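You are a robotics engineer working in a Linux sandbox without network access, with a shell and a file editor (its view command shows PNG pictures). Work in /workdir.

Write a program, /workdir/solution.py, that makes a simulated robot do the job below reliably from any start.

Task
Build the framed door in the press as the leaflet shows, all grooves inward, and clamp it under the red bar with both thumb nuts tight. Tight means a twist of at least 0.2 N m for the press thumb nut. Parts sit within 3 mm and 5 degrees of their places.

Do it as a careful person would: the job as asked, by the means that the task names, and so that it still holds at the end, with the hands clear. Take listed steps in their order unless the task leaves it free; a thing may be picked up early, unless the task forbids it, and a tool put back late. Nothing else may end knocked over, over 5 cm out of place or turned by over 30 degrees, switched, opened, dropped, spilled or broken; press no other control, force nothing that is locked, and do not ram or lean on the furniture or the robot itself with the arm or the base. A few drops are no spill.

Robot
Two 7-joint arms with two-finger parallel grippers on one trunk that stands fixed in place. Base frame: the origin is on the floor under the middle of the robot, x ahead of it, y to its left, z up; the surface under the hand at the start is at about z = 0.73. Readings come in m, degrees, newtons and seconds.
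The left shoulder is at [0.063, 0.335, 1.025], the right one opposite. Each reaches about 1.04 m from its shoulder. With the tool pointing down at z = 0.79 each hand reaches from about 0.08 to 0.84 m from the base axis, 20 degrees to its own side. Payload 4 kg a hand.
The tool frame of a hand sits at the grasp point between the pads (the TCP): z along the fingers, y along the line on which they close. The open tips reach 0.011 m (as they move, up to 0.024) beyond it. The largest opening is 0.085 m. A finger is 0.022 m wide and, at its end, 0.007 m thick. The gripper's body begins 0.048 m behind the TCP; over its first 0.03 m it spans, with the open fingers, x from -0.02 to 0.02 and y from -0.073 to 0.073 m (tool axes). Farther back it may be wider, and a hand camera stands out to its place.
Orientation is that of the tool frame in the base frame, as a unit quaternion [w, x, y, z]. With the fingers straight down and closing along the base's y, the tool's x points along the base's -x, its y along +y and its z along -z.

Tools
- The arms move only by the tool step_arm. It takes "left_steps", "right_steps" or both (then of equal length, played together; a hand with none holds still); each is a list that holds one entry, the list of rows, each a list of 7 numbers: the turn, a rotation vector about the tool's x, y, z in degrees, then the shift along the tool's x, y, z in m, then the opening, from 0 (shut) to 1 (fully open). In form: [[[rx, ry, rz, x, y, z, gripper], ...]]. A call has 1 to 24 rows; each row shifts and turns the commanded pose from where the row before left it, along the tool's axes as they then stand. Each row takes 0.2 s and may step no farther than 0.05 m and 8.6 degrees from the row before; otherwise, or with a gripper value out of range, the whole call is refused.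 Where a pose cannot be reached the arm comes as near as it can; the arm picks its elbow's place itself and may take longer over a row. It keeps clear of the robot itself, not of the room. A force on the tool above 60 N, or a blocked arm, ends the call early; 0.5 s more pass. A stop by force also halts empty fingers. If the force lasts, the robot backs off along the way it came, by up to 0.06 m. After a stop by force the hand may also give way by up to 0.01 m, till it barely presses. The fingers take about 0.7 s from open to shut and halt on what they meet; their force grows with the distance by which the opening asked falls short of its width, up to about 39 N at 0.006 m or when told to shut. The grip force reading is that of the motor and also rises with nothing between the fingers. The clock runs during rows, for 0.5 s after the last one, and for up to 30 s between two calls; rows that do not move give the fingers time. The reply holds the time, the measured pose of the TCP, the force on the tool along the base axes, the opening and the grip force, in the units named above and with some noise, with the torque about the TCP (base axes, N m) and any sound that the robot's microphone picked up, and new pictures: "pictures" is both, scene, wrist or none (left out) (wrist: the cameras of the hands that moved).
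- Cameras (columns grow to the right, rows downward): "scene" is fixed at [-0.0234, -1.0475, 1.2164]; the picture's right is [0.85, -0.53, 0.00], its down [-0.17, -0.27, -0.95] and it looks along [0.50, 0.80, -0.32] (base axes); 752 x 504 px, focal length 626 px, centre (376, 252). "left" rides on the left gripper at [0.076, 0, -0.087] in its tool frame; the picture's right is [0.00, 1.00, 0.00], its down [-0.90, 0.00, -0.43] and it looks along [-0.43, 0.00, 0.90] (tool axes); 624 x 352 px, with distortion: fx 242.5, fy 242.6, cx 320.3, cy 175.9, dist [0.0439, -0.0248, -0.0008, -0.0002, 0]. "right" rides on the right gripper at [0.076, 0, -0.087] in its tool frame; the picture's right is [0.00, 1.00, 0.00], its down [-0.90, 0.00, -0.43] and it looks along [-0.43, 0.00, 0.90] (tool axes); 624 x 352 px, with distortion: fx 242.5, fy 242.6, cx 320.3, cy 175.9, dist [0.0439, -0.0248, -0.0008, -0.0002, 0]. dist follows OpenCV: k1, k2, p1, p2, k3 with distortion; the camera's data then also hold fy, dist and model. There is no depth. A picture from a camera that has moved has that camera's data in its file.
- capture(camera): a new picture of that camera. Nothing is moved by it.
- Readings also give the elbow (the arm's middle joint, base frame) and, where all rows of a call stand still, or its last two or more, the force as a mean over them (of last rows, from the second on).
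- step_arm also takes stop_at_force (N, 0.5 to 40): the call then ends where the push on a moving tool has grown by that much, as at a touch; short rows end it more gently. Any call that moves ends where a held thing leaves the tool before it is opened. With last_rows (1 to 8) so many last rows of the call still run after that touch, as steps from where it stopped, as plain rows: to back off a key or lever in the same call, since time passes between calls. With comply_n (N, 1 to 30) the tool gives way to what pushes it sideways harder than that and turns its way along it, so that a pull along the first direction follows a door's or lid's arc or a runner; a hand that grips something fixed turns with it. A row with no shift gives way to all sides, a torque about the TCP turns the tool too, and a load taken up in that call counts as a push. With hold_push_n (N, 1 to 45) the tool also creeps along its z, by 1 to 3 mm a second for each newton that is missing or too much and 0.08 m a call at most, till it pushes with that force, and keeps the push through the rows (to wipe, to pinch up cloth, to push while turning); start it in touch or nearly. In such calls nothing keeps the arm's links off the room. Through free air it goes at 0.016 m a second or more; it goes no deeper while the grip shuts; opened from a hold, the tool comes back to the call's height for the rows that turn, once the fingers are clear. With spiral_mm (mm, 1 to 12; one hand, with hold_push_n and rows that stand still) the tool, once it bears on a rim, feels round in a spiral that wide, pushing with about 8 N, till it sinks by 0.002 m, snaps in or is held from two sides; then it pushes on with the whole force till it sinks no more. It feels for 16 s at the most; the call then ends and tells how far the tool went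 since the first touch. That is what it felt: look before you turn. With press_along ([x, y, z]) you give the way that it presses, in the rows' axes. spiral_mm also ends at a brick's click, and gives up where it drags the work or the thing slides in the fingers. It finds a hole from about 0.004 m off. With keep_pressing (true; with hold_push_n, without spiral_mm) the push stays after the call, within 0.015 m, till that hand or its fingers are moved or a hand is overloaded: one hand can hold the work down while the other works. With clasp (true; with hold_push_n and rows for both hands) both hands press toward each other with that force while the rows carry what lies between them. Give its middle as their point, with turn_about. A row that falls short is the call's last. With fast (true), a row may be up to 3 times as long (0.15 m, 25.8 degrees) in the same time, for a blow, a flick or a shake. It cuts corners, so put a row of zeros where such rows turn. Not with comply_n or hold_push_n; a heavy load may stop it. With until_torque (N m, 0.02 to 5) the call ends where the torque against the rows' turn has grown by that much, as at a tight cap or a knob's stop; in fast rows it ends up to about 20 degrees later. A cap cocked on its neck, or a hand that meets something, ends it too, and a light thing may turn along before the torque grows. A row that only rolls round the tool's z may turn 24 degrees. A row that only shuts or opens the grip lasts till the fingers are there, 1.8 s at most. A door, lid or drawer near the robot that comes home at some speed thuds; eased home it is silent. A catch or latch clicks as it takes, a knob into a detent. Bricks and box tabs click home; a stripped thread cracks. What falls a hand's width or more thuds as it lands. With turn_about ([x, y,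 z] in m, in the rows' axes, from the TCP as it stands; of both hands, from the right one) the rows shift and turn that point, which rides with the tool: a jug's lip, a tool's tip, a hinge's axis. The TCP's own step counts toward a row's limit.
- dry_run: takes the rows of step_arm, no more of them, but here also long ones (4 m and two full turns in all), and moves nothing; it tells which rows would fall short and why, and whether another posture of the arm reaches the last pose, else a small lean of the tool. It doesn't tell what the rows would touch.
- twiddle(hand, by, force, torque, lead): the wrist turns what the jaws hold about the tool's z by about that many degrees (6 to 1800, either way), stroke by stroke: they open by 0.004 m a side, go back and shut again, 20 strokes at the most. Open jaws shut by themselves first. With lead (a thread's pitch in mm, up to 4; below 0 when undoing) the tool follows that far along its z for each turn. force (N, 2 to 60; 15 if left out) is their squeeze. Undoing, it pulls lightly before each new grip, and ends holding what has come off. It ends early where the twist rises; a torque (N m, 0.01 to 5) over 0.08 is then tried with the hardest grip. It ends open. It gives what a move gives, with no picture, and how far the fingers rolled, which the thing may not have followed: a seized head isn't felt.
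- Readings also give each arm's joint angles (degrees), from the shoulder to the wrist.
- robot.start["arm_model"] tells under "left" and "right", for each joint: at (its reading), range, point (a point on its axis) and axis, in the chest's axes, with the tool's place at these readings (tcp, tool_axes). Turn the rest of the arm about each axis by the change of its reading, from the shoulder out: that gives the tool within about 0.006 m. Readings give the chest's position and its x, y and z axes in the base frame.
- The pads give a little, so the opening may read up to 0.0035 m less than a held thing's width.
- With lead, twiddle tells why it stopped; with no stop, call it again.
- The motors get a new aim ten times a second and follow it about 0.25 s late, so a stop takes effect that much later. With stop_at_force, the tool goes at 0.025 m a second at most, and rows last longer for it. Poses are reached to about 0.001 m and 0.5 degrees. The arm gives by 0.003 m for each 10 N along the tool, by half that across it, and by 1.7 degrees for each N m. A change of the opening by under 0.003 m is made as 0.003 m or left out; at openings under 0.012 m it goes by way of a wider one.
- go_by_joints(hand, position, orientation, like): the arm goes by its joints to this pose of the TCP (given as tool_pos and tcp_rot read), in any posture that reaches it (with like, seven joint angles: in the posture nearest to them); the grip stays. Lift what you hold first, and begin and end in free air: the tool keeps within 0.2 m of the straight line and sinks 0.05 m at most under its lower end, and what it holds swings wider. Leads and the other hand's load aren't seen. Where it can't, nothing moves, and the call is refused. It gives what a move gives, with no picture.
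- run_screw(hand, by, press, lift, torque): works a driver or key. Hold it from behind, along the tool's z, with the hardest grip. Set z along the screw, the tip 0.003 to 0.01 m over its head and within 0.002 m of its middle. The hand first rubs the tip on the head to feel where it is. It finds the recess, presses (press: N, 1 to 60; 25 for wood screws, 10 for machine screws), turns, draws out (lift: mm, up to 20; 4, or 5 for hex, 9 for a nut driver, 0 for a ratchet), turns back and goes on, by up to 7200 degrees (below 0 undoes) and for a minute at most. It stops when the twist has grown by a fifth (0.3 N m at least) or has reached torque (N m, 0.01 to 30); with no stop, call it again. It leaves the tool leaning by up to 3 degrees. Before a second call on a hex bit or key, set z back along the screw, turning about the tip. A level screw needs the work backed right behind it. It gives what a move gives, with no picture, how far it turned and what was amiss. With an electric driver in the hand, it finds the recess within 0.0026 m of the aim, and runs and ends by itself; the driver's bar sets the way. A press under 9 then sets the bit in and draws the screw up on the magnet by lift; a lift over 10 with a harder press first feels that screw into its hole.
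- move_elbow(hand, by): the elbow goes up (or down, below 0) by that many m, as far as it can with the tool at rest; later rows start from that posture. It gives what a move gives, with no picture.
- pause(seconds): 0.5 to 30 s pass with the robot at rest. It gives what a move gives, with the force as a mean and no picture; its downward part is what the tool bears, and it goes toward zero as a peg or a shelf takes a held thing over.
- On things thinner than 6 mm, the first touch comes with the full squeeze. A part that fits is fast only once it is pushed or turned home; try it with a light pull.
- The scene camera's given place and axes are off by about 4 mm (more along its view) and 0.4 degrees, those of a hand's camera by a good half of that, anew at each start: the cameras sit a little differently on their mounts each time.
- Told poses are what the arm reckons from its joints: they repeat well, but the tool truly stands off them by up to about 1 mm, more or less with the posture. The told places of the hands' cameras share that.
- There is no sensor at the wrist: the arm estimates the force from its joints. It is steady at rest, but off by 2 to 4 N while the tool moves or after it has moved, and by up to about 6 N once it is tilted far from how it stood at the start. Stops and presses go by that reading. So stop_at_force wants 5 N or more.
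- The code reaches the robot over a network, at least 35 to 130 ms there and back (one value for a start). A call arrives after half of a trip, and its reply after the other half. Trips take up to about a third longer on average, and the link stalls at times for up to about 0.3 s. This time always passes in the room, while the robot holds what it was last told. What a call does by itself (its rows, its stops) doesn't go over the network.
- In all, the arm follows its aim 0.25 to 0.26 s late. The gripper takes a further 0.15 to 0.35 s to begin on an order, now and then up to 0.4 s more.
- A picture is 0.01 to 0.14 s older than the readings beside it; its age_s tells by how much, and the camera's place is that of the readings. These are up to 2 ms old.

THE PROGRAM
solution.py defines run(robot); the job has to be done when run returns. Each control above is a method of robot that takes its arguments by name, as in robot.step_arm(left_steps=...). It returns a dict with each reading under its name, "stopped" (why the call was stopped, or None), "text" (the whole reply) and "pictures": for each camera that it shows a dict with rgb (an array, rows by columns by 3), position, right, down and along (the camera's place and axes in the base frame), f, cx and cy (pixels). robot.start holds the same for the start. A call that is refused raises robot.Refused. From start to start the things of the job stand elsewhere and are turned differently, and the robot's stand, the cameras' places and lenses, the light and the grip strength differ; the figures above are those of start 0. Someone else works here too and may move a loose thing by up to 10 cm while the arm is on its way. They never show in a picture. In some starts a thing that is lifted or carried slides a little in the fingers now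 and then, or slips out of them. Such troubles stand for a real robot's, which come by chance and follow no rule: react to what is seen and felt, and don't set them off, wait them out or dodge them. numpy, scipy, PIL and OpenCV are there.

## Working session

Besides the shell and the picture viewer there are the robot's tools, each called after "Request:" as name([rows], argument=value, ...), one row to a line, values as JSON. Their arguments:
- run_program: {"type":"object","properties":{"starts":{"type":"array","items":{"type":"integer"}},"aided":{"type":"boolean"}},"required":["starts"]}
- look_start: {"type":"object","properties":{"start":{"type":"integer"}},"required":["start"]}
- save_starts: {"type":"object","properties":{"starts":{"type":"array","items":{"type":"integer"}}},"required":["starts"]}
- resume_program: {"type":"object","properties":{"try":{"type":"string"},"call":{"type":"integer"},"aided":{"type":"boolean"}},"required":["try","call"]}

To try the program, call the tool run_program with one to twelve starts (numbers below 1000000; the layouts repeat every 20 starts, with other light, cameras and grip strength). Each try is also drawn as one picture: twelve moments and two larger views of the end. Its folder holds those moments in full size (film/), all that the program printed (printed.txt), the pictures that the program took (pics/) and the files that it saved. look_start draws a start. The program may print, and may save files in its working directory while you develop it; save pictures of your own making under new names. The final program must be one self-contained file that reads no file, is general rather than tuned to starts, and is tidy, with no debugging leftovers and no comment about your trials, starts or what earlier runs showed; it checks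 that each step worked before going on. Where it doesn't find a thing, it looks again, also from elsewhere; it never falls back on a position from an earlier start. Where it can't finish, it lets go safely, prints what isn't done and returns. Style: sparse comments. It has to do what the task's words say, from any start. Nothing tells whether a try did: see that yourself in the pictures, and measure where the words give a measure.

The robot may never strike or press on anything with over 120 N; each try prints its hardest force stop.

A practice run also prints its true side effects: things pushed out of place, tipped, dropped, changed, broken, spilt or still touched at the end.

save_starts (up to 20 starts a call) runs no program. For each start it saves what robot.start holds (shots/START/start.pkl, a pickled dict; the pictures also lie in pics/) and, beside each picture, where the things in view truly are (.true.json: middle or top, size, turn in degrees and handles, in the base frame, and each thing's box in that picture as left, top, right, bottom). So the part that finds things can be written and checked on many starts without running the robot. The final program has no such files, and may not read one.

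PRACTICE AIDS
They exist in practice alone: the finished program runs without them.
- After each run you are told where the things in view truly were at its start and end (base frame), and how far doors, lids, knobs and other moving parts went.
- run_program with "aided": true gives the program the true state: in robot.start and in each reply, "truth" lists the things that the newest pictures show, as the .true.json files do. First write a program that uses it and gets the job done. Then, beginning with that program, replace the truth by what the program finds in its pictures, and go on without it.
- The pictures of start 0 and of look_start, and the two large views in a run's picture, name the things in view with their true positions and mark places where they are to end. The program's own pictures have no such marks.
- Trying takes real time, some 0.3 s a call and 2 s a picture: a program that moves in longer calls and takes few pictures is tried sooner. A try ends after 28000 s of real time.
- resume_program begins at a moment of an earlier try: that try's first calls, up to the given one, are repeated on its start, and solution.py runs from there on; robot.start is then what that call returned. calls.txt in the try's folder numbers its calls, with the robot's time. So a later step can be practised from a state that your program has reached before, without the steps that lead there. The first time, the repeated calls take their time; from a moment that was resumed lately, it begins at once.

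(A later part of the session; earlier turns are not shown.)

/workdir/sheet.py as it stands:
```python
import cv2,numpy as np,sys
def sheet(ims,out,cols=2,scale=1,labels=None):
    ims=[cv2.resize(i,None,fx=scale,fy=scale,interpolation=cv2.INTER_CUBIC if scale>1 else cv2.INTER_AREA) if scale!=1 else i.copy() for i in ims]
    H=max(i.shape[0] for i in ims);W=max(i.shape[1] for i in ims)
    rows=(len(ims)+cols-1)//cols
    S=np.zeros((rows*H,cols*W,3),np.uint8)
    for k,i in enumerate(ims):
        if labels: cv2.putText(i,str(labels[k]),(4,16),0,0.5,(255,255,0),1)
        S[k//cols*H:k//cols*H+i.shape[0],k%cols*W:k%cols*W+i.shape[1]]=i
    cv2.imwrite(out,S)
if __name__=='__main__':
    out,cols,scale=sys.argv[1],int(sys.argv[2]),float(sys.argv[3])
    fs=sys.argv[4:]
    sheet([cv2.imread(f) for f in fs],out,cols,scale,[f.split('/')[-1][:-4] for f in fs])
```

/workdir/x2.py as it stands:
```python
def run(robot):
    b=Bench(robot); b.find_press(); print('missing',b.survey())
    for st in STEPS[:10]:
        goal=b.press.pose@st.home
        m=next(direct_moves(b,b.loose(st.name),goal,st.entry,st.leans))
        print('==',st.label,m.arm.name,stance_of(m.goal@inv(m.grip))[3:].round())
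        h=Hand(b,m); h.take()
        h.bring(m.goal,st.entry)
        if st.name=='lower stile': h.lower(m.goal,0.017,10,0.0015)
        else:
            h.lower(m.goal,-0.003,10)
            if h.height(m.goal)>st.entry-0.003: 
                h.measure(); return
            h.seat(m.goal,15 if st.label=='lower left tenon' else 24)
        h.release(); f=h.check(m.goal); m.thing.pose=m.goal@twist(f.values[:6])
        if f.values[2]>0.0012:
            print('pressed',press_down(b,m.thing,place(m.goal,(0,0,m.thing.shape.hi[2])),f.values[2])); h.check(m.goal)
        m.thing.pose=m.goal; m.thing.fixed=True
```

```bash
cd /workdir && ls -la . src runs && wc -l src/*.py x2.py xlog.py dev.py
```

```text
.:
total 232
drwxr-xr-x  8 agent agent  4096 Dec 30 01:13 .
drwxr-xr-x 22 root  root   4096 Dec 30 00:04 ..
-rw-r--r--  1 agent agent   208 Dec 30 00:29 build.py
-rw-r--r--  1 agent agent  5115 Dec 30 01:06 dev.py
-rw-r--r--  1 agent agent  1711 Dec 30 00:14 dev0.py
-rw-r--r--  1 agent agent  1515 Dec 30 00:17 ex.py
-rw-r--r--  1 agent agent   958 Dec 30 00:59 lg.py
-rw-r--r--  1 agent agent  1430 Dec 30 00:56 o1.txt
-rw-r--r--  1 agent agent  1459 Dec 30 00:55 o2.txt
-rw-r--r--  1 agent agent 12449 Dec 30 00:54 p.out
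drwxr-xr-x  2 agent agent  4096 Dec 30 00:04 pics
-rw-r--r--  1 agent agent  3362 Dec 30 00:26 press.pkl
drwxr-xr-x 25 agent agent  4096 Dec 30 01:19 runs
-rw-r--r--  1 agent agent   768 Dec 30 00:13 sheet.py
drwxr-xr-x 22 agent agent  4096 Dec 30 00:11 shots
-rw-r--r--  1 agent agent 70675 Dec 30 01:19 solution.py
drwxr-xr-x  2 agent agent  4096 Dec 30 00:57 src
drwxr-xr-x  3 agent agent  4096 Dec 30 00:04 start0
-rw-r--r--  1 agent agent   980 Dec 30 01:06 sv.py
-rw-r--r--  1 agent agent  1566 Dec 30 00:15 t1.py
-rw-r--r--  1 agent agent   882 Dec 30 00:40 t10.py
-rw-r--r--  1 agent agent   838 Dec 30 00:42 t11.py
-rw-r--r--  1 agent agent  1022 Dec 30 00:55 t12.py
-rw-r--r--  1 agent agent   575 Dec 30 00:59 t13.py
-rw-r--r--  1 agent agent  1204 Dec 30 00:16 t2.py
-rw-r--r--  1 agent agent   541 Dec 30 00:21 t3.py
-rw-r--r--  1 agent agent  1798 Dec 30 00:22 t4.py
-rw-r--r--  1 agent agent  3413 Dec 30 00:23 t5.py
-rw-r--r--  1 agent agent  1247 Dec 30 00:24 t6.py
-rw-r--r--  1 agent agent  1075 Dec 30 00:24 t7.py
-rw-r--r--  1 agent agent  1020 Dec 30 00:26 t8.py
-rw-r--r--  1 agent agent   942 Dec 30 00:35 t9.py
drwxr-xr-x  2 agent agent  4096 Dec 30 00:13 v
-rw-r--r--  1 agent agent   890 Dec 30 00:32 x1.py
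-rw-r--r--  1 agent agent   910 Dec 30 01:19 x2.py
-rw-r--r--  1 agent agent  2160 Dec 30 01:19 xlog.py

runs:
total 100
drwxr-xr-x 25 agent agent 4096 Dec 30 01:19 .
drwxr-xr-x  8 agent agent 4096 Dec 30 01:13 ..
drwxr-xr-x  4 agent agent 4096 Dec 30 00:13 002_start3
drwxr-xr-x  4 agent agent 4096 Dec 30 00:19 003_start3
drwxr-xr-x  4 agent agent 4096 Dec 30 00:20 004_start3
drwxr-xr-x  4 agent agent 4096 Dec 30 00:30 005_start11
drwxr-xr-x  4 agent agent 4096 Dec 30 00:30 005_start17
drwxr-xr-x  4 agent agent 4096 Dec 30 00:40 006_start20
drwxr-xr-x  4 agent agent 4096 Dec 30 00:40 006_start21
drwxr-xr-x  4 agent agent 4096 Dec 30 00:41 006_start22
drwxr-xr-x  4 agent agent 4096 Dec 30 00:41 006_start23
drwxr-xr-x  4 agent agent 4096 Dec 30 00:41 006_start24
drwxr-xr-x  4 agent agent 4096 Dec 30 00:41 006_start25
drwxr-xr-x  4 agent agent 4096 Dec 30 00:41 006_start26
drwxr-xr-x  4 agent agent 4096 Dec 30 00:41 006_start27
drwxr-xr-x  4 agent agent 4096 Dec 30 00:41 006_start28
drwxr-xr-x  4 agent agent 4096 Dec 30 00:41 006_start29
drwxr-xr-x  4 agent agent 4096 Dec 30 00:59 007_start22
drwxr-xr-x  3 agent agent 4096 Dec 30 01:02 008_start22
drwxr-xr-x  4 agent agent 4096 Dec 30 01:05 009_start22
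drwxr-xr-x  4 agent agent 4096 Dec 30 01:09 010_start22
drwxr-xr-x  4 agent agent 4096 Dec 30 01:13 011_start22
drwxr-xr-x  4 agent agent 4096 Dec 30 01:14 012_start22
drwxr-xr-x  4 agent agent 4096 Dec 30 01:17 013_start22
drwxr-xr-x  4 agent agent 4096 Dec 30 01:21 014_start22

src:
total 92
drwxr-xr-x 2 agent agent  4096 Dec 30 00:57 .
drwxr-xr-x 8 agent agent  4096 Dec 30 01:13 ..
-rw-r--r-- 1 agent agent  2169 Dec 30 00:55 a_base.py
-rw-r--r-- 1 agent agent  3449 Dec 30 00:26 b1_shapes.py
-rw-r--r-- 1 agent agent  5132 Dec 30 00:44 b2_parts.py
-rw-r--r-- 1 agent agent  8875 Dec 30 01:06 c_view.py
-rw-r--r-- 1 agent agent  7293 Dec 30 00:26 d_search.py
-rw-r--r-- 1 agent agent  6624 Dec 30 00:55 e_space.py
-rw-r--r-- 1 agent agent  8053 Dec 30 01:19 f_arm.py
-rw-r--r-- 1 agent agent 11089 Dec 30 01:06 g_bench.py
-rw-r--r-- 1 agent agent  7166 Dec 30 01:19 h_plan.py
-rw-r--r-- 1 agent agent  1207 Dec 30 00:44 i_steps.py
-rw-r--r-- 1 agent agent  6544 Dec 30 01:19 j_hands.py
   87 src/a_base.py
   75 src/b1_shapes.py
  120 src/b2_parts.py
  169 src/c_view.py
  135 src/d_search.py
  145 src/e_space.py
  161 src/f_arm.py
  207 src/g_bench.py
  157 src/h_plan.py
   23 src/i_steps.py
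  148 src/j_hands.py
   18 x2.py
   33 xlog.py
   96 dev.py
 1574 total
```

```bash
cd /workdir && cat src/a_base.py src/b1_shapes.py src/b2_parts.py
```

```text
"""Builds the framed door in the press and clamps it under the red bar."""
import heapq
import itertools

import cv2
import numpy as np
from scipy import ndimage
from scipy.sparse.csgraph import dijkstra
from scipy.spatial import cKDTree
from scipy.spatial.transform import Rotation

EX, EY, EZ = np.eye(3)
HANDS = ("left", "right")


class Trouble(Exception):
    """A step did not work."""


# ---------------------------------------------------------------- geometry

def frame(rot=np.eye(3), pos=(0, 0, 0)):
    pose = np.eye(4)
    pose[:3, :3], pose[:3, 3] = rot, pos
    return pose


def shift(x=0.0, y=0.0, z=0.0):
    return frame(pos=(x, y, z))


def turn(axis, degrees):
    return frame(cv2.Rodrigues(np.radians(degrees) * np.asarray(axis, float))[0])


def level(x, y, z, yaw):
    return shift(x, y, z) @ turn(EZ, yaw)


def twist(d):
    """Pose from a shift (m) and a rotation vector (degrees)."""
    return frame(cv2.Rodrigues(np.radians(np.asarray(d[3:6], float)))[0], d[:3])


def untwist(pose):
    return np.r_[pose[:3, 3], np.degrees(Rotation.from_matrix(pose[:3, :3]).as_rotvec())]


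def inv(pose):
    return frame(pose[:3, :3].T, -pose[:3, :3].T @ pose[:3, 3])


def place(pose, points):
    return np.asarray(points, float) @ pose[:3, :3].T + pose[:3, 3]


def moved(pose, by):
    return frame(pose[:3, :3], pose[:3, 3] + by)


def yaw_of(pose):
    return np.degrees(np.arctan2(pose[1, 0], pose[0, 0]))


def wrap(angle, period=360.0):
    return (angle + period / 2) % period - period / 2


def unit(v):
    return v / np.maximum(np.linalg.norm(v, axis=-1, keepdims=True), 1e-12)


def downward(pos, azimuth, lean=0.0):
    """Tool pose with the fingers down, the camera toward azimuth and the wrist leant toward the camera."""
    (ca, cl), (sa, sl) = np.cos(np.radians([azimuth, lean])), np.sin(np.radians([azimuth, lean]))
    return frame([[ca * cl, sa, -ca * sl], [sa * cl, -ca, -sa * sl], [-sl, 0, -cl]], pos)


def blend(a, b, s):
    d = untwist(inv(a) @ b)
    return a @ twist(d * s)


def tip_reach(gap):
    """How far the finger tips reach beyond the TCP."""
    return np.sqrt(0.057 ** 2 - (gap / 2 - 0.005) ** 2) - 0.0327


# ---------------------------------------------------------------- shapes

class Shape:
    """A thing's edge samples (point, tangent, two face normals, weight), solid boxes and spots of its colour."""

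    def __init__(self, tone=None):
        self.tone = tone
        self.rows, self.boxes, self.rods, self.spots = [], [], [], []

    def edge(self, a, b, n1, n2, weight=1.0):
        a, b = np.array(a, float), np.array(b, float)
        length = round(float(np.linalg.norm(b - a)), 3)
        count = int(np.clip(length / 0.0015, 3, 16 + length / 0.012))
        for s in np.linspace(0, 1, count + 2)[1:-1]:
            self.rows.append(np.r_[a + s * (b - a), unit(b - a), n1, n2, weight])

    def solid(self, lo, hi):
        self.boxes.append((np.array(lo, float), np.array(hi, float)))

    def prism(self, outline, axis, lo, hi, soft=None):
        """Convex outline (anticlockwise about axis) drawn out along axis; edges at z = soft count little."""
        def point(uv, w):
            return np.roll([uv[0], uv[1], w], (axis + 1) % 3)

        def add(a, b, n1, n2):
            on_ground = soft is not None and max(a[2], b[2]) < soft + 1e-6
            self.edge(a, b, n1, n2, 0.3 if on_ground else 1.0)

        outline = np.array(outline, float)
        sides = unit(np.roll(outline, -1, 0) - outline)
        normals = [point((s[1], -s[0]), 0) for s in sides]
        for i, uv in enumerate(outline):
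            following = outline[(i + 1) % len(outline)]
            add(point(uv, lo), point(uv, hi), normals[i - 1], normals[i])
            for w, sign in ((lo, -1), (hi, 1)):
                add(point(uv, w), point(following, w), normals[i], point((0, 0), sign))
        self.solid(point(outline.min(0), lo), point(outline.max(0), hi))

    def block(self, lo, hi, soft=None):
        self.prism([(lo[0], lo[1]), (hi[0], lo[1]), (hi[0], hi[1]), (lo[0], hi[1])], 2, lo[2], hi[2], soft)

    def chain(self, points, normal):
            self.edge(a, b, normal, normal)

    def opening(self, x0, x1, half, z, up=1):
        self.chain([(x0, -half, z), (x1, -half, z), (x1, half, z), (x0, half, z), (x0, -half, z)], EZ * up)

    def ring(self, x, y, z, radius, up=1, convex=False, count=24):
        for a in np.linspace(0, 2 * np.pi, count, endpoint=False):
            out = np.array([np.cos(a), np.sin(a), 0])
            self.rows.append(np.r_[(x, y, z) + radius * out, np.cross(EZ, out), EZ * up,
                                   out if convex else EZ * up, 1.0])

    def rod(self, x, y, z0, z1, radius):
        self.rods.append((np.linspace((x, y, z0), (x, y, z1), 14)[1:-1], radius))
        self.solid((x - radius * 0.7, y - radius * 0.7, z0), (x + radius * 0.7, y + radius * 0.7, z1))

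    def done(self):
        self.rows, self.spots = np.array(self.rows), np.array(self.spots, float)
        self.lo = np.min([b[0] for b in self.boxes], 0)
        self.hi = np.max([b[1] for b in self.boxes], 0)
        return self

    def samples(self, eye):
        """All edge samples; rods add their outlines as seen from eye."""
        rows = [self.rows]
        for axis, radius in self.rods:
            toward = unit((eye - axis[0]) * (1, 1, 0))
            for side in (-1, 1):
                rim = axis + side * radius * np.cross(EZ, toward)
                rows.append(np.c_[rim, np.tile(np.r_[EZ, toward, toward, 1.0], (len(rim), 1))])
        return np.vstack(rows)


# Sizes in m. Each part's x runs along its length, y through its thickness.
BASE_H, GUIDE_H = 0.018, 0.0254
POST_U, POST_H, STUD_H = 0.178, 0.190, 0.228
STILE_H, RAIL_H, TENON_H, PANEL_H, BAR_H, NUT_H = 0.045, 0.1, 0.038, 0.114, 0.022, 0.018
MORTISE_U, RAIL_U, PANEL_SUNK = 0.127, 0.1275, 0.008
HOLDER_H, STAND_H, SLOT_FLOOR = 0.018, 0.024, 0.006


def press_shape():
    s = Shape("blue")
    s.block((-0.1997, -0.0497, -BASE_H), (0.1997, 0.0497, 0), soft=-BASE_H)
    h = GUIDE_H
    for a in (-1, 1):
        for b in (-1, 1):
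            outline = [(b * y, z) for y, z in ((0.0093, 0), (0.0321, 0), (0.0321, h), (0.0121, h), (0.0093, h - 0.003))]
            s.prism(outline[::b], 0, *sorted((a * 0.065, a * 0.135)), soft=0)
            s.spots += [(a * u, b * 0.022, h) for u in (0.072, 0.086, 0.114, 0.128)]
        outline = [(z, a * x) for x, z in ((0.1502, 0), (0.1653, 0), (0.1653, h), (0.1533, h), (0.1502, h - 0.003))]
        s.prism(outline[::-a], 1, -0.02, 0.02, soft=0)
        s.rod(a * POST_U, 0, 0.03, POST_H, 0.008)
        s.rod(a * POST_U, 0, POST_H, STUD_H - 0.004, 0.004)
        s.ring(a * POST_U, 0, POST_H, 0.008, convex=True)
    return s.done()


def box_shape(tone, length, width, height, counts):
    s = Shape(tone)
    half = np.array([length, width, height]) / 2
    s.block(-half, half, soft=-half[2])
    s.spots = list(itertools.product(*(np.linspace(-h, h, 2 * n + 1)[1::2] for h, n in zip(half, counts))))
    return s


def stile_shape(up):
    s = box_shape("wood", 0.3, 0.018, STILE_H, (12, 1, 2))
    for x0, x1, half in ((0.1159, 0.1381, 0.00415), (-0.1381, -0.1159, 0.00415), (-0.1129, 0.1129, 0.0033)):
        s.opening(x0, x1, half, up * STILE_H / 2, up)
    return s.done()


def rail_shape():
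    """The groove is on the +x side."""
    s = box_shape("wood", 0.045, 0.018, RAIL_H, (3, 1, 4))
    x, g = 0.0225, 0.0034
    s.rows = [r for r in s.rows if r[0] < x - 1e-6 or abs(r[1]) > g]
    for up in (-1, 1):
        z = up * RAIL_H / 2
        s.opening(-0.0106, 0.0116, 0.00415, z, up)
        s.chain([(x, -g, z), (x - 0.008, -g, z), (x - 0.008, g, z), (x, g, z)], EZ * up)
        s.edge((x, up * g, -RAIL_H / 2), (x, up * g, RAIL_H / 2), EX, EX)
    return s.done()


def tenon_shape():
    s = Shape("dark wood")
    half, cut, rise = np.array([0.011, 0.004, TENON_H / 2]), 0.0014, 0.0024
    corners = [np.array(c) for c in ((1, -1, 1), (1, 1, 1), (-1, 1, 1), (-1, -1, 1))]
    faces = [EX, EY, -EX, -EY]
    for i, up in itertools.product(range(4), (-1, 1)):
        ends = [corners[j % 4] * (1, 1, up) for j in (i, i + 1)]
        foot, top = [e * (half - (0, 0, rise)) for e in ends], [e * (half - (cut, cut, 0)) for e in ends]
        slope, before = (unit(faces[j] * rise + EZ * up * cut) for j in (i, i - 1))
        s.edge(*foot, faces[i], slope)
        s.edge(*top, slope, EZ * up)
        s.edge(foot[0], top[0], slope, before, 0.3)
        if up > 0:
            s.edge(foot[0], foot[0] * (1, 1, -1), faces[i], faces[i - 1])
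    s.solid(-half + (0, 0, rise), half - (0, 0, rise))
    s.solid(-half + (cut, cut, 0), half - (cut, cut, 0))
    s.spots = list(itertools.product((-0.007, 0, 0.007), [0], (-0.003, 0.007, 0.015)))
    return s.done()


def bar_shape():
    s = box_shape("red", 0.3955, 0.0296, BAR_H, (9, 2, 1))
    for a, up in itertools.product((-1, 1), (-1, 1)):
        s.ring(a * POST_U, 0, up * BAR_H / 2, 0.0049, up)
    return s.done()


def nut_shape():
    s = Shape("brass")
    for up in (-1, 1):
        s.ring(0, 0, up * NUT_H / 2, 0.0128, up, convex=True, count=36)
        s.ring(0, 0, up * NUT_H / 2, 0.00425, up)
    s.rod(0, 0, -NUT_H / 2, NUT_H / 2, 0.0128)
    s.spots = [(0.0085 * np.cos(a), 0.0085 * np.sin(a), NUT_H / 2) for a in np.arange(8) * np.pi / 4]
    done = s.done()
    done.lo, done.hi = -np.array([0.013, 0.013, NUT_H / 2]), np.array([0.013, 0.013, NUT_H / 2])
    return done


def holder_shape():
    """The block that the tenons stand in, with its two wide pockets on the +y side."""
    s = box_shape("wood", 0.2, 0.09, HOLDER_H, (6, 3, 1))
    for a in (-1, 1):
        x0, x1, y0, y1, z = a * 0.045 - 0.0235, a * 0.045 + 0.0235, 0.0135, 0.0335, HOLDER_H / 2
        s.chain([(x0, y0, z), (x1, y0, z), (x1, y1, z), (x0, y1, z), (x0, y0, z)], EZ)
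    return s.done()


def leaflet_shape():
    """The leaning board; its foot runs along x and it leans toward +y."""
    s = Shape("white")
    top = np.array([0, 0.09, 0.29])
    left, right = EX * -0.21, EX * 0.21
    s.chain([left, right, right + top, left + top, left], unit(np.cross(EX, top)))
    for k in np.arange(12) / 12:
        s.solid(left + top * k, right + top * (k + 1 / 12) + EY * 0.004)
    s.spots = [left * a + top * k for a in np.linspace(-0.95, 0.95, 10) for k in (0.02, 0.33)]
    return s.done()


LOWER_STILE, UPPER_STILE = stile_shape(1), stile_shape(-1)
PRESS, RAIL, TENON, BAR, NUT = press_shape(), rail_shape(), tenon_shape(), bar_shape(), nut_shape()
PANEL = box_shape("wood", 0.224, 0.006, PANEL_H, (9, 1, 4)).done()
STAND = box_shape("wood", 0.15, 0.07, STAND_H, (6, 2, 1)).done()
HOLDER, LEAFLET = holder_shape(), leaflet_shape()
```

```bash
cd /workdir && cat src/c_view.py src/d_search.py src/e_space.py
```

```text
# ---------------------------------------------------------------- pictures

MOUNT = frame(np.array([[0, -0.9026, -0.4305], [1, 0, 0], [0, -0.4305, 0.9026]]), (0.076, 0, -0.087))


class View:
    """A picture with its lens, the told camera pose and the pixels that the fingers hide."""

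    def __init__(self, name, picture, gap=None):
        self.name = name
        self.rgb = np.asarray(picture["rgb"], np.float32)
        self.height, self.width = self.rgb.shape[:2]
        u, _, vt = np.linalg.svd(np.c_[picture["right"], picture["down"], picture["along"]])
        self.told = frame(u @ vt, picture["position"])
        self.pose = self.told
        self.focal = np.array([picture["f"], picture.get("fy", picture["f"])], float)
        self.centre = np.array([picture["cx"], picture["cy"]], float) - 0.5
        self.dist = np.array(picture.get("dist", np.zeros(5)), float)
        self.cast, self.tones, self.screens = (0.0, 0.0), {}, []
        self.clear = np.ones((self.height, self.width), np.uint8)
        if gap is not None:
            self.mask_fingers(gap)

    def mask_fingers(self, gap):
        g, tip = gap / 2, tip_reach(gap)
        pad = [(x, g + y, tip + z) for x in (-0.012, 0.012)
               for y, z in ((-0.0005, 0.001), (0.008, 0.001), (0.018, -0.039), (-0.0005, -0.039))]
        link = [(x, y, z) for x in (-0.012, 0.019)
                for y, z in ((g + 0.003, tip - 0.038), (g + 0.034, tip - 0.043), (0.066, -0.066), (0.009, -0.075))]
        for side, points in itertools.product((-1, 1), (pad, link)):
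            outline = self.pixels(place(inv(MOUNT), np.array(points) * (1, side, 1)))
            cv2.fillConvexPoly(self.clear, cv2.convexHull(np.round(outline).astype(np.int32)), 0)
        self.clear[-14:] = 0
        self.clear = cv2.erode(self.clear, np.ones((7, 7), np.uint8))

    def pixels(self, points):
        """Pixels of points given in the camera's frame."""
        xy = points[..., :2] / np.maximum(points[..., 2:], 1e-3)
        x, y = xy[..., 0], xy[..., 1]
        k1, k2, p1, p2, k3 = self.dist
        r2 = np.minimum(x * x + y * y, 2.8)
        gain = 1 + r2 * (k1 + r2 * (k2 + r2 * k3))
        x, y = np.clip(x, -3, 3), np.clip(y, -3, 3)
        bent = np.stack([2 * p1 * x * y + p2 * (r2 + 2 * x * x), p1 * (r2 + 2 * y * y) + 2 * p2 * x * y], -1)
        return (xy * gain[..., None] + bent) * self.focal + self.centre

    def project(self, points):
        return self.pixels(place(inv(self.pose), points))

    def rays(self, pixels):
        pixels = np.asarray(pixels, float)
        ray = np.concatenate([(pixels - self.centre) / self.focal, np.ones(pixels.shape[:-1] + (1,))], -1)
        for _ in range(8):
            ray[..., :2] += (pixels - self.pixels(ray)) / self.focal
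        return ray @ self.pose[:3, :3].T

    def on_plane(self, pixels, z):
        ray, eye = self.rays(pixels), self.pose[:3, 3]
        return eye + ray * ((z - eye[2]) / np.minimum(ray[..., 2:], -1e-3))

    def shows(self, pixels, margin=4):
        u, v = np.round(pixels[..., 0]).astype(int), np.round(pixels[..., 1]).astype(int)
        inside = (u >= margin) & (u < self.width - margin) & (v >= margin) & (v < self.height - margin)
        return inside & (self.clear[np.clip(v, 0, self.height - 1), np.clip(u, 0, self.width - 1)] > 0)


def hidden(eye, points, things, inset=0.0004):
    """Which points lie behind a solid of one of the (shape, pose) things, seen from eye."""
    out = np.zeros(len(points), bool)
    for shape, pose in things:
        back = inv(pose)
        start = place(back, eye)
        way = place(back, points) - start
        way[np.abs(way) < 1e-9] = 1e-9
        for lo, hi in shape.boxes:
            a, b = (lo + inset - start) / way, (hi - inset - start) / way
            enter, leave = np.minimum(a, b).max(1), np.maximum(a, b).min(1)
            out |= (enter < leave) & (leave > 0) & ((1 - enter) * np.linalg.norm(way, axis=1) > 0.003)
    return out


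def visible(view, camera, shape, pose, others=()):
    """Indices of the samples that the view shows, with their pixels and the edge normals there."""
    relative = inv(camera) @ pose
    eye = inv(relative)[:3, 3]
    rows = shape.samples(eye)
    toward = unit(eye - rows[:, :3])
    facing = np.maximum((toward * rows[:, 6:9]).sum(1), (toward * rows[:, 9:12]).sum(1))
    points = place(relative, rows[:, :3])
    pixels = view.pixels(points)
    along = view.pixels(place(relative, rows[:, :3] + 1e-4 * rows[:, 3:6])) - pixels
    squashed = np.linalg.norm(along, axis=1) < 0.25e-4 * view.focal[0] / np.maximum(points[:, 2], 1e-3)
    index = np.flatnonzero((facing > 0.03) & (points[:, 2] > 0.02) & view.shows(pixels) & ~squashed)
    index = index[~hidden(camera[:3, 3], place(pose, rows[index, :3]), [(shape, pose), *others])]
    return index, pixels[index], unit(along[index])[:, ::-1] * (1, -1), rows[index, 12]


def edge_profile(view, pixels, normals, radius):
    """Colour change per pixel across the edge, in half-pixel steps out to radius."""
    offsets = np.arange(-2 * int(radius + 2.5), 2 * int(radius + 2.5) + 1) / 2
    line = pixels[:, None] + normals[:, None] * offsets[:, None]
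    along = (normals[:, ::-1] * (1, -1))[:, None]
    colours = sum(cv2.remap(view.rgb, (line + s * along).astype(np.float32), None, cv2.INTER_CUBIC,
                            borderMode=cv2.BORDER_REPLICATE) for s in (-0.8, 0, 0.8)) / 3
    slope = ndimage.gaussian_filter1d(np.sqrt(np.maximum(colours, 0) + 40) * 26, 1.1, axis=1, order=1) * 2
    return offsets, np.linalg.norm(slope, axis=2)


def edge_offsets(view, pixels, normals, radius):
    """Distance along each normal to the likeliest edge, and that edge's strength (0 where there is none)."""
    if not len(pixels):
        return np.zeros(0), np.zeros(0)
    offsets, strength = edge_profile(view, pixels, normals, radius)
    left, middle, right = strength[:, :-2], strength[:, 1:-1], strength[:, 2:]
    offsets = offsets[1:-1]
    peak = (middle >= left) & (middle > right) & (np.abs(offsets) <= radius)
    best = np.argmax(peak * np.sqrt(middle) * np.exp(-0.5 * (offsets / radius) ** 2 * 2), 1)
    a, b, c, found = (m[np.arange(len(best)), best] for m in (left, middle, right, peak))
    return offsets[best] + 0.25 * (a - c) / np.minimum(a - 2 * b + c, -1e-6) * found, b * found


class Fit:
    """Result of adjust: the values, their scatter, and per sight the share of samples that lie on an edge."""

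    def __init__(self, values, scatter, seen, matched):
        self.values, self.scatter = values, scatter
        self.seen, self.matched = np.array(seen), np.array(matched)
        self.share = self.matched.sum() / max(self.seen.sum(), 1)


def adjust(sights, sigma, radii=(5, 3, 2, 1.5), others=(), start=None):
    """Fits values so that model edges meet picture edges.

    sights(values) lists (view, camera pose, shape, pose); sigma is each value's leeway about zero.
    """
    sigma = np.asarray(sigma, float)
    values = np.zeros(len(sigma)) if start is None else np.array(start, float)
    steps = np.minimum(sigma, 1.0) * 1e-3

    def misses(x, matches):
        out = []
        for (view, camera, shape, pose), (index, target, normals, _) in zip(sights(x), matches):
            relative = inv(camera) @ pose
            points = shape.samples(inv(relative)[:3, 3])[index, :3]
            out.append(((view.pixels(place(relative, points)) - target) * normals).sum(1))
        return np.concatenate(out)

    for radius in radii:
        matches, current = [], sights(values)
        for view, camera, shape, pose in current:
            rest = [(s, p) for v, _, s, p in current if v is view and p is not pose]
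            index, pixels, normals, weight = visible(view, camera, shape, pose, [*others, *rest, *view.screens])
            offset, strength = edge_offsets(view, pixels, normals, radius)
            trust = weight * np.clip((strength - 3) / 15, 0, 1)
            matches.append((index, pixels + normals * offset[:, None], normals, trust))
        trust = np.concatenate([m[3] for m in matches])
        miss = misses(values, matches)
        slopes = np.array([(misses(values + d, matches) - miss) / d.sum() for d in np.diag(steps)]).T
        change = np.zeros(len(values))
        for scale in np.geomspace(radius, max(0.2 * radius, 0.35), 6):
            weight = trust / (1 + ((miss + slopes @ change) / scale) ** 2) ** 2 / 0.5 ** 2
            normal = slopes.T @ (slopes * weight[:, None]) + np.diag(sigma ** -2)
            change = -np.linalg.solve(normal, slopes.T @ (weight * miss) + values / sigma ** 2)
        values = values + change
    good = np.split((np.abs(miss + slopes @ change) < 0.8) & (trust > 0.03),
                    np.cumsum([len(m[0]) for m in matches])[:-1])
    return Fit(values, np.sqrt(np.diag(np.linalg.inv(normal))), [len(g) for g in good], [g.sum() for g in good])


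# ---------------------------------------------------------------- finding things

def hues(view):
    light = np.log(cv2.GaussianBlur(view.rgb, (0, 0), 0.8) + 8)
    return light[..., 0] - light[..., 1], light[..., 1] - light[..., 2]


def bench_hue(view, z):
    """Red and yellow cast of the green bench in this camera."""
    grid = np.stack(np.meshgrid(np.arange(0.3, 0.75, 0.005), np.arange(-0.55, 0.45, 0.005), [z]), -1).reshape(-1, 3)
    pixels = view.project(grid)
    u, v = np.round(pixels[view.shows(pixels)]).astype(int).T
    red, yellow = (h[v, u] for h in hues(view))
    warm = yellow > np.median(yellow) - 0.15
    green = warm & (red <= np.percentile(red[warm], 35))
    return np.median(red[green]), np.median(yellow[green])


def ramp(x, lo, hi):
    return np.clip((x - lo) / (hi - lo), 0, 1)


def tone_map(view, tone):
    """How well each pixel has the named colour, from 0 to 1."""
    if tone not in view.tones:
        red, yellow = (h - c for h, c in zip(hues(view), view.cast))
        match = {
            "wood": lambda: ramp(red, 0.09, 0.16) * ramp(red, 0.68, 0.58) * ramp(yellow, 0.58, 0.48) * ramp(yellow, -0.04, 0.02),
            "dark wood": lambda: ramp(red, 0.27, 0.36) * ramp(yellow, 0.08, 0.14) * ramp(yellow, 0.62, 0.5),
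            "red": lambda: ramp(red, 0.45, 0.6) * ramp(yellow, 0.3, 0.2),
            "brass": lambda: ramp(yellow, 0.3, 0.42) * ramp(yellow - red, 0.03, 0.13),
            "blue": lambda: ramp(yellow, -0.14, -0.24),
            "white": lambda: ramp(red, 0.01, 0.05) * ramp(red, 0.22, 0.16) * ramp(yellow, 0.08, 0.03) * ramp(yellow, -0.2, -0.14),
            "green": lambda: ramp(red, 0.14, 0.1) * ramp(yellow, -0.16, -0.1),
        }[tone]()
        view.tones[tone] = match.astype(np.float32)
    return view.tones[tone]


def tone_share(views, shape, pose, others=()):
    """Mean colour match of a thing's spots over the views that show them."""
    points, values = place(pose, shape.spots), []
    for view in views:
        pixels = view.project(points)
        u, v = np.round(pixels[view.shows(pixels) & ~hidden(view.pose[:3, 3], points, others)]).astype(int).T
        values += list(tone_map(view, shape.tone)[v, u])
    return np.mean(values) if values else 0.0


class Plan:
    """The views, laid onto level planes over a patch of the bench."""

    def __init__(self, views, lo, hi, cell):
        self.views, self.cell = views, cell
        self.xs, self.ys = (np.arange(a, b, cell) for a, b in zip(lo, hi))
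        self.cache = {}

    def lookups(self, z):
        key = round(z, 3)
        if key not in self.cache:
            rough = np.stack(np.meshgrid(self.xs[0] + 4 * self.cell * np.arange(len(self.xs) // 4 + 2),
                                         self.ys[0] + 4 * self.cell * np.arange(len(self.ys) // 4 + 2),
                                         [z], indexing="ij"), -1)[:, :, 0]
            fine = np.stack(np.meshgrid(np.arange(len(self.ys)) / 4, np.arange(len(self.xs)) / 4), -1)
            self.cache[key] = []
            for view in self.views:
                pixels = cv2.remap(view.project(rough).astype(np.float32), fine.astype(np.float32), None, cv2.INTER_LINEAR)
                seen = view.shows(pixels) & (view.pose[2, 3] > z + 0.04)
                if seen.any():
                    self.cache[key].append((view, pixels, seen))
        return self.cache[key]

    def mean(self, z, layer, unseen):
        total, count = unseen * 0.2, np.full((len(self.xs), len(self.ys)), 0.2, np.float32)
        for view, pixels, seen in self.lookups(z):
            total, count = total + layer(view, pixels) * seen, count + seen
        return (total / count).astype(np.float32)

    def tone(self, z, tone, unseen=0.6):
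        return self.mean(z, lambda view, pixels: cv2.remap(tone_map(view, tone), pixels, None, cv2.INTER_LINEAR), unseen)

    def edges(self, z, bins):
        """Edge strength for each direction of the edge."""
        def layer(view, pixels):
            flat = cv2.remap(cv2.GaussianBlur(np.sqrt(view.rgb + 40) * 26, (0, 0), 0.6), pixels, None, cv2.INTER_LINEAR)
            gx, gy = (cv2.Sobel(flat, cv2.CV_32F, *d, scale=1 / 8) for d in ((0, 1), (1, 0)))
            xx, xy, yy = (gx * gx).sum(2), (gx * gy).sum(2), (gy * gy).sum(2)
            power = xx + yy + 1e-6
            strength = ramp(np.sqrt(power), 2, 12)
            return np.array([strength * (0.5 + ((yy - xx) * np.cos(a) / 2 - xy * np.sin(a)) / power) ** 3
                             for a in np.arange(bins, dtype=np.float32) * 2 * np.pi / bins])
        return self.mean(z, layer, 0.25) * np.ones((bins, 1, 1), np.float32)


def candidates(views, shape, rest, lo, hi, yaws, count=4, cell=0.002, edge_z=None):
    """Likeliest poses of a thing that lies as rest does, shifted into the patch lo..hi and turned by one of yaws."""
    bins = 12
    points, tangents = place(rest, shape.rows[:, :3]), shape.rows[:, 3:6] @ rest[:3, :3].T
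    edge_z = points[:, 2].max() if edge_z is None else edge_z
    keep = np.flatnonzero((np.abs(points[:, 2] - edge_z) < 0.0008) & (np.abs(tangents[:, 2]) < 0.1))
    keep = keep[np.linspace(0, len(keep) - 1, min(len(keep), 120)).astype(int)]
    points, tangents, spots = points[keep], tangents[keep], place(rest, shape.spots)
    pad = int(np.linalg.norm(np.r_[points, spots][:, :2], axis=1).max() / cell) + 2
    plan = Plan(views, np.array(lo) - pad * cell, np.array(hi) + pad * cell, cell)
    tones = {z: plan.tone(z, shape.tone) for z in set(spots[:, 2].round(3))}
    edges = ndimage.gaussian_filter(plan.edges(edge_z, bins), (0, 0.6, 0.6))
    nx, ny = len(plan.xs) - 2 * pad, len(plan.ys) - 2 * pad
    best, best_yaw = np.zeros((nx, ny)), np.zeros((nx, ny))
    for yaw in yaws:
        spin = turn(EZ, yaw)
        cells = np.round(place(spin, spots)[:, :2] / cell).astype(int) + pad
        colour = sum(tones[z][i:i + nx, j:j + ny] for (i, j), z in zip(cells, spots[:, 2].round(3))) / len(spots)
        i, j = np.nonzero(colour > max(0.62, colour.max() - 0.3))
        cells = np.round(place(spin, points)[:, :2] / cell).astype(int) + pad
        heading = np.round((np.degrees(np.arctan2(tangents[:, 1], tangents[:, 0])) + yaw) / 180 * bins).astype(int) % bins
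        score = edges[heading, i[:, None] + cells[:, 0], j[:, None] + cells[:, 1]].mean(1) * colour[i, j] ** 2
        better = score > best[i, j]
        best[i[better], j[better]], best_yaw[i[better], j[better]] = score[better], yaw
    i, j = np.nonzero((best > 0) & (best == ndimage.maximum_filter(best, 7)))
    order = np.argsort(-best[i, j])[:count]
    return [level(plan.xs[a + pad], plan.ys[b + pad], 0, best_yaw[a, b]) @ rest for a, b in zip(i[order], j[order])]


def refine(views, shape, pose, others=(), leeway=(0.004, 0.004, 0.001, 0.01, 0.01, 4), radii=(4, 3, 2, 1.5)):
    """Edge fit of a pose; leeway is given along and about the base axes."""
    def at(x):
        return moved(shift(*pose[:3, 3]) @ twist([0, 0, 0, *x[3:]]) @ frame(pose[:3, :3]), x[:3])

    views = [v for v in views if len(visible(v, v.pose, shape, pose, others)[0]) > 8]
    if not views:
        return pose, Fit(np.zeros(6), np.array(leeway), [0], [0])
    fit = adjust(lambda x: [(v, v.pose, shape, at(x)) for v in views], leeway, radii, others)
    return at(fit.values), fit


# ---------------------------------------------------------------- free space
# A stance is the tool's (x, y, z, azimuth, lean), as downward takes them.

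WRIST, UPPER_ARM, FOREARM = 0.3095, 0.4208, 0.3143
SEEN_ROOM = 0.025
STANCE_SCALE = np.array([1, 1, 1, 0.004, 0.005])


def pose_of(stance):
    return downward(stance[:3], stance[3], stance[4])


def stance_of(pose, near=0.0):
    azimuth = near + wrap(np.degrees(np.arctan2(pose[0, 1], -pose[1, 1])) - near)
    outward = turn(EZ, azimuth)[:3, 0]
    return np.r_[pose[:3, 3], azimuth, np.degrees(np.arctan2(-pose[:3, 2] @ outward, -pose[2, 2]))]


def raised(stance, by):
    return stance + np.array([0, 0, by, 0, 0])


def between(a, b, step):
    count = int(np.linalg.norm((b - a) * STANCE_SCALE) / step) + 1
    return np.linspace(a, b, count + 1)[1:]


def hand_boxes(gap):
    """Corners (lo, hi) of boxes that hold the hand, in the tool frame."""
    g, tip = gap / 2, tip_reach(gap)
    boxes = [((-0.02, -0.045, -0.1), (0.02, 0.045, -0.044)), ((-0.056, -0.018, -0.122), (-0.028, 0.018, -0.079)),
             ((0.058, -0.017, -0.118), (0.1, 0.017, -0.08)), ((0.03, -0.012, -0.127), (0.08, 0.012, -0.1)),
             ((0.03, -0.048, -0.164), (0.081, 0.048, -0.133))]
    for x, y0, y1, z0, z1 in ((0.011, g, g + 0.008, tip - 0.04, tip), (0.011, g, g + 0.014, tip - 0.04, tip - 0.006),
                              (0.015, g, g + 0.035, -0.045, tip - 0.04), (0.02, g, max(0.068, g + 0.035), -0.096, -0.034)):
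        boxes += [((-x, y0, z0), (x, y1, z1)), ((-x, -y1, z0), (x, -y0, z1))]
    return np.array(boxes)


def box_distance(points, boxes):
    """Least distance from the points (3 by n) to the boxes; below 0 where one is inside."""
    if not points.size:
        return 1.0
    x, y, z = (np.maximum(boxes[:, :1, i] - points[i], points[i] - boxes[:, 1:, i]) for i in range(3))
    deepest = np.maximum(np.maximum(x, y), z).min()
    if deepest < 0:
        return float(deepest)
    return float(np.sqrt((np.maximum(x, 0) ** 2 + np.maximum(y, 0) ** 2 + np.maximum(z, 0) ** 2).min()))


def rod_distance(points, a, b, radius):
    if not points.size:
        return 1.0
    points, way = points - a[:, None], b - a
    off = points - way[:, None] * np.clip(way @ points / (way @ way), 0, 1)
    return float(np.sqrt((off[0] ** 2 + off[1] ** 2 + off[2] ** 2).min())) - radius


def corners(boxes):
    return np.vstack([list(itertools.product(*box.T)) for box in boxes])


def skin(boxes, spacing):
    """Points over the faces of the boxes."""
    points = []
    for lo, hi in boxes:
        grid = np.stack(np.meshgrid(*(np.linspace(a, b, int((b - a) / spacing) + 2) for a, b in zip(lo, hi))), -1)
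        grid = grid.reshape(-1, 3)
        points.append(grid[(np.isclose(grid, lo) | np.isclose(grid, hi)).any(1)])
    return np.vstack(points)


class Space:
    """Where one arm may go, with its fingers at gap and a load (boxes in the tool frame) between them."""

    def __init__(self, arm, points, floor, wall, gap, load=()):
        self.arm, self.floor, self.wall = arm, floor, wall
        self.points = np.ascontiguousarray(points[np.argsort(points[:, 2])].T, np.float32)
        self.boxes = np.array([*hand_boxes(gap), *load], np.float32)
        self.corners = corners(self.boxes)
        self.lo, self.hi = self.corners.min(0) - SEEN_ROOM, self.corners.max(0) + SEEN_ROOM

    def above(self, z):
        return self.points[:, np.searchsorted(self.points[2], np.float32(z)):]

    def clearance(self, pose):
        outer = place(pose, self.corners)
        lowest, back = outer[:, 2].min(), inv(pose).astype(np.float32)
        x, y, z = local = back[:3, :3] @ self.above(lowest - SEEN_ROOM) + back[:3, 3:]
        near = (x > self.lo[0]) & (x < self.hi[0]) & (y > self.lo[1]) & (y < self.hi[1]) & (z < self.hi[2])
        wrist = pose[:3, 3] - WRIST * pose[:3, 2]
        forearm = wrist + 0.25 * unit(self.arm.shoulder - wrist)
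        return min(SEEN_ROOM, lowest - self.floor, self.wall - max(outer[:, 0].max(), wrist[0] + 0.05),
                   box_distance(local[:, near & (z > self.lo[2])], self.boxes),
                   rod_distance(local[:, near & (z < -0.06)], -0.125 * EZ, -WRIST * EZ, 0.04),
                   rod_distance(self.above(min(wrist[2], forearm[2]) - 0.075), wrist, forearm, 0.05))

    def route(self, start, goal, margin=0.018):
        """Stances that lead from start to goal, or None."""
        ends = [(end, self.clearance(pose_of(end)) - 0.002, min(self.arm.ease(end), 0) - 1e-6) for end in (start, goal)]

        def free(stance):
            need, slack = margin, 0
            for end, room, ease in ends:
                away = np.linalg.norm((stance - end) * STANCE_SCALE)
                need, slack = min(need, room + 0.15 * max(away - 0.03, 0)), min(slack, ease + 0.5 * max(away - 0.05, 0))
            return self.arm.ease(stance) >= slack and self.clearance(pose_of(stance)) >= need

        def open_between(a, b):
            stances = between(a, b, 0.012)
            return all(free(s) for s in (*stances[4::6], *stances))

        if open_between(start, goal):
            return [goal]
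        rng = np.random.default_rng(1)
        nodes = [start, goal] + [raised(end, h) for end in (start, goal) for h in (0.04, 0.09, 0.15, 0.22)]
        known = {}
        for spread in (0.08, 0.15, 0.25):
            for _ in range(70):
                node = start + (goal - start) * np.clip(rng.uniform(-0.3, 1.3), 0, 1) + rng.normal(size=5) * spread * (1, 1, 0, 40, 40)
                node[3:] += (goal - start)[3:] * rng.uniform(-0.3, 0.3)
                node[2] = rng.uniform(min(start[2], goal[2]), self.floor + 0.45)
                if free(node):
                    nodes.append(node)
            scaled = np.array(nodes) * STANCE_SCALE
            cost = np.linalg.norm(scaled[:, None] - scaled, axis=2) + 0.03
            for (i, j), ok in known.items():
                cost[i, j] = cost[j, i] = cost[i, j] * ok
            for _ in range(400):
                before, chain = dijkstra(cost, indices=0, return_predecessors=True)[1], [1]
                while chain[0] > 0:
                    chain.insert(0, before[chain[0]])
                if chain[0] < 0:
                    break
                for i, j in zip(chain, chain[1:]):
                    if (i, j) not in known:
                        known[i, j] = open_between(nodes[i], nodes[j])
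                    if not known[i, j]:
                        cost[i, j] = cost[j, i] = 0
                        break
                else:
                    return [nodes[i] for i in chain[1:]]
        return None
```

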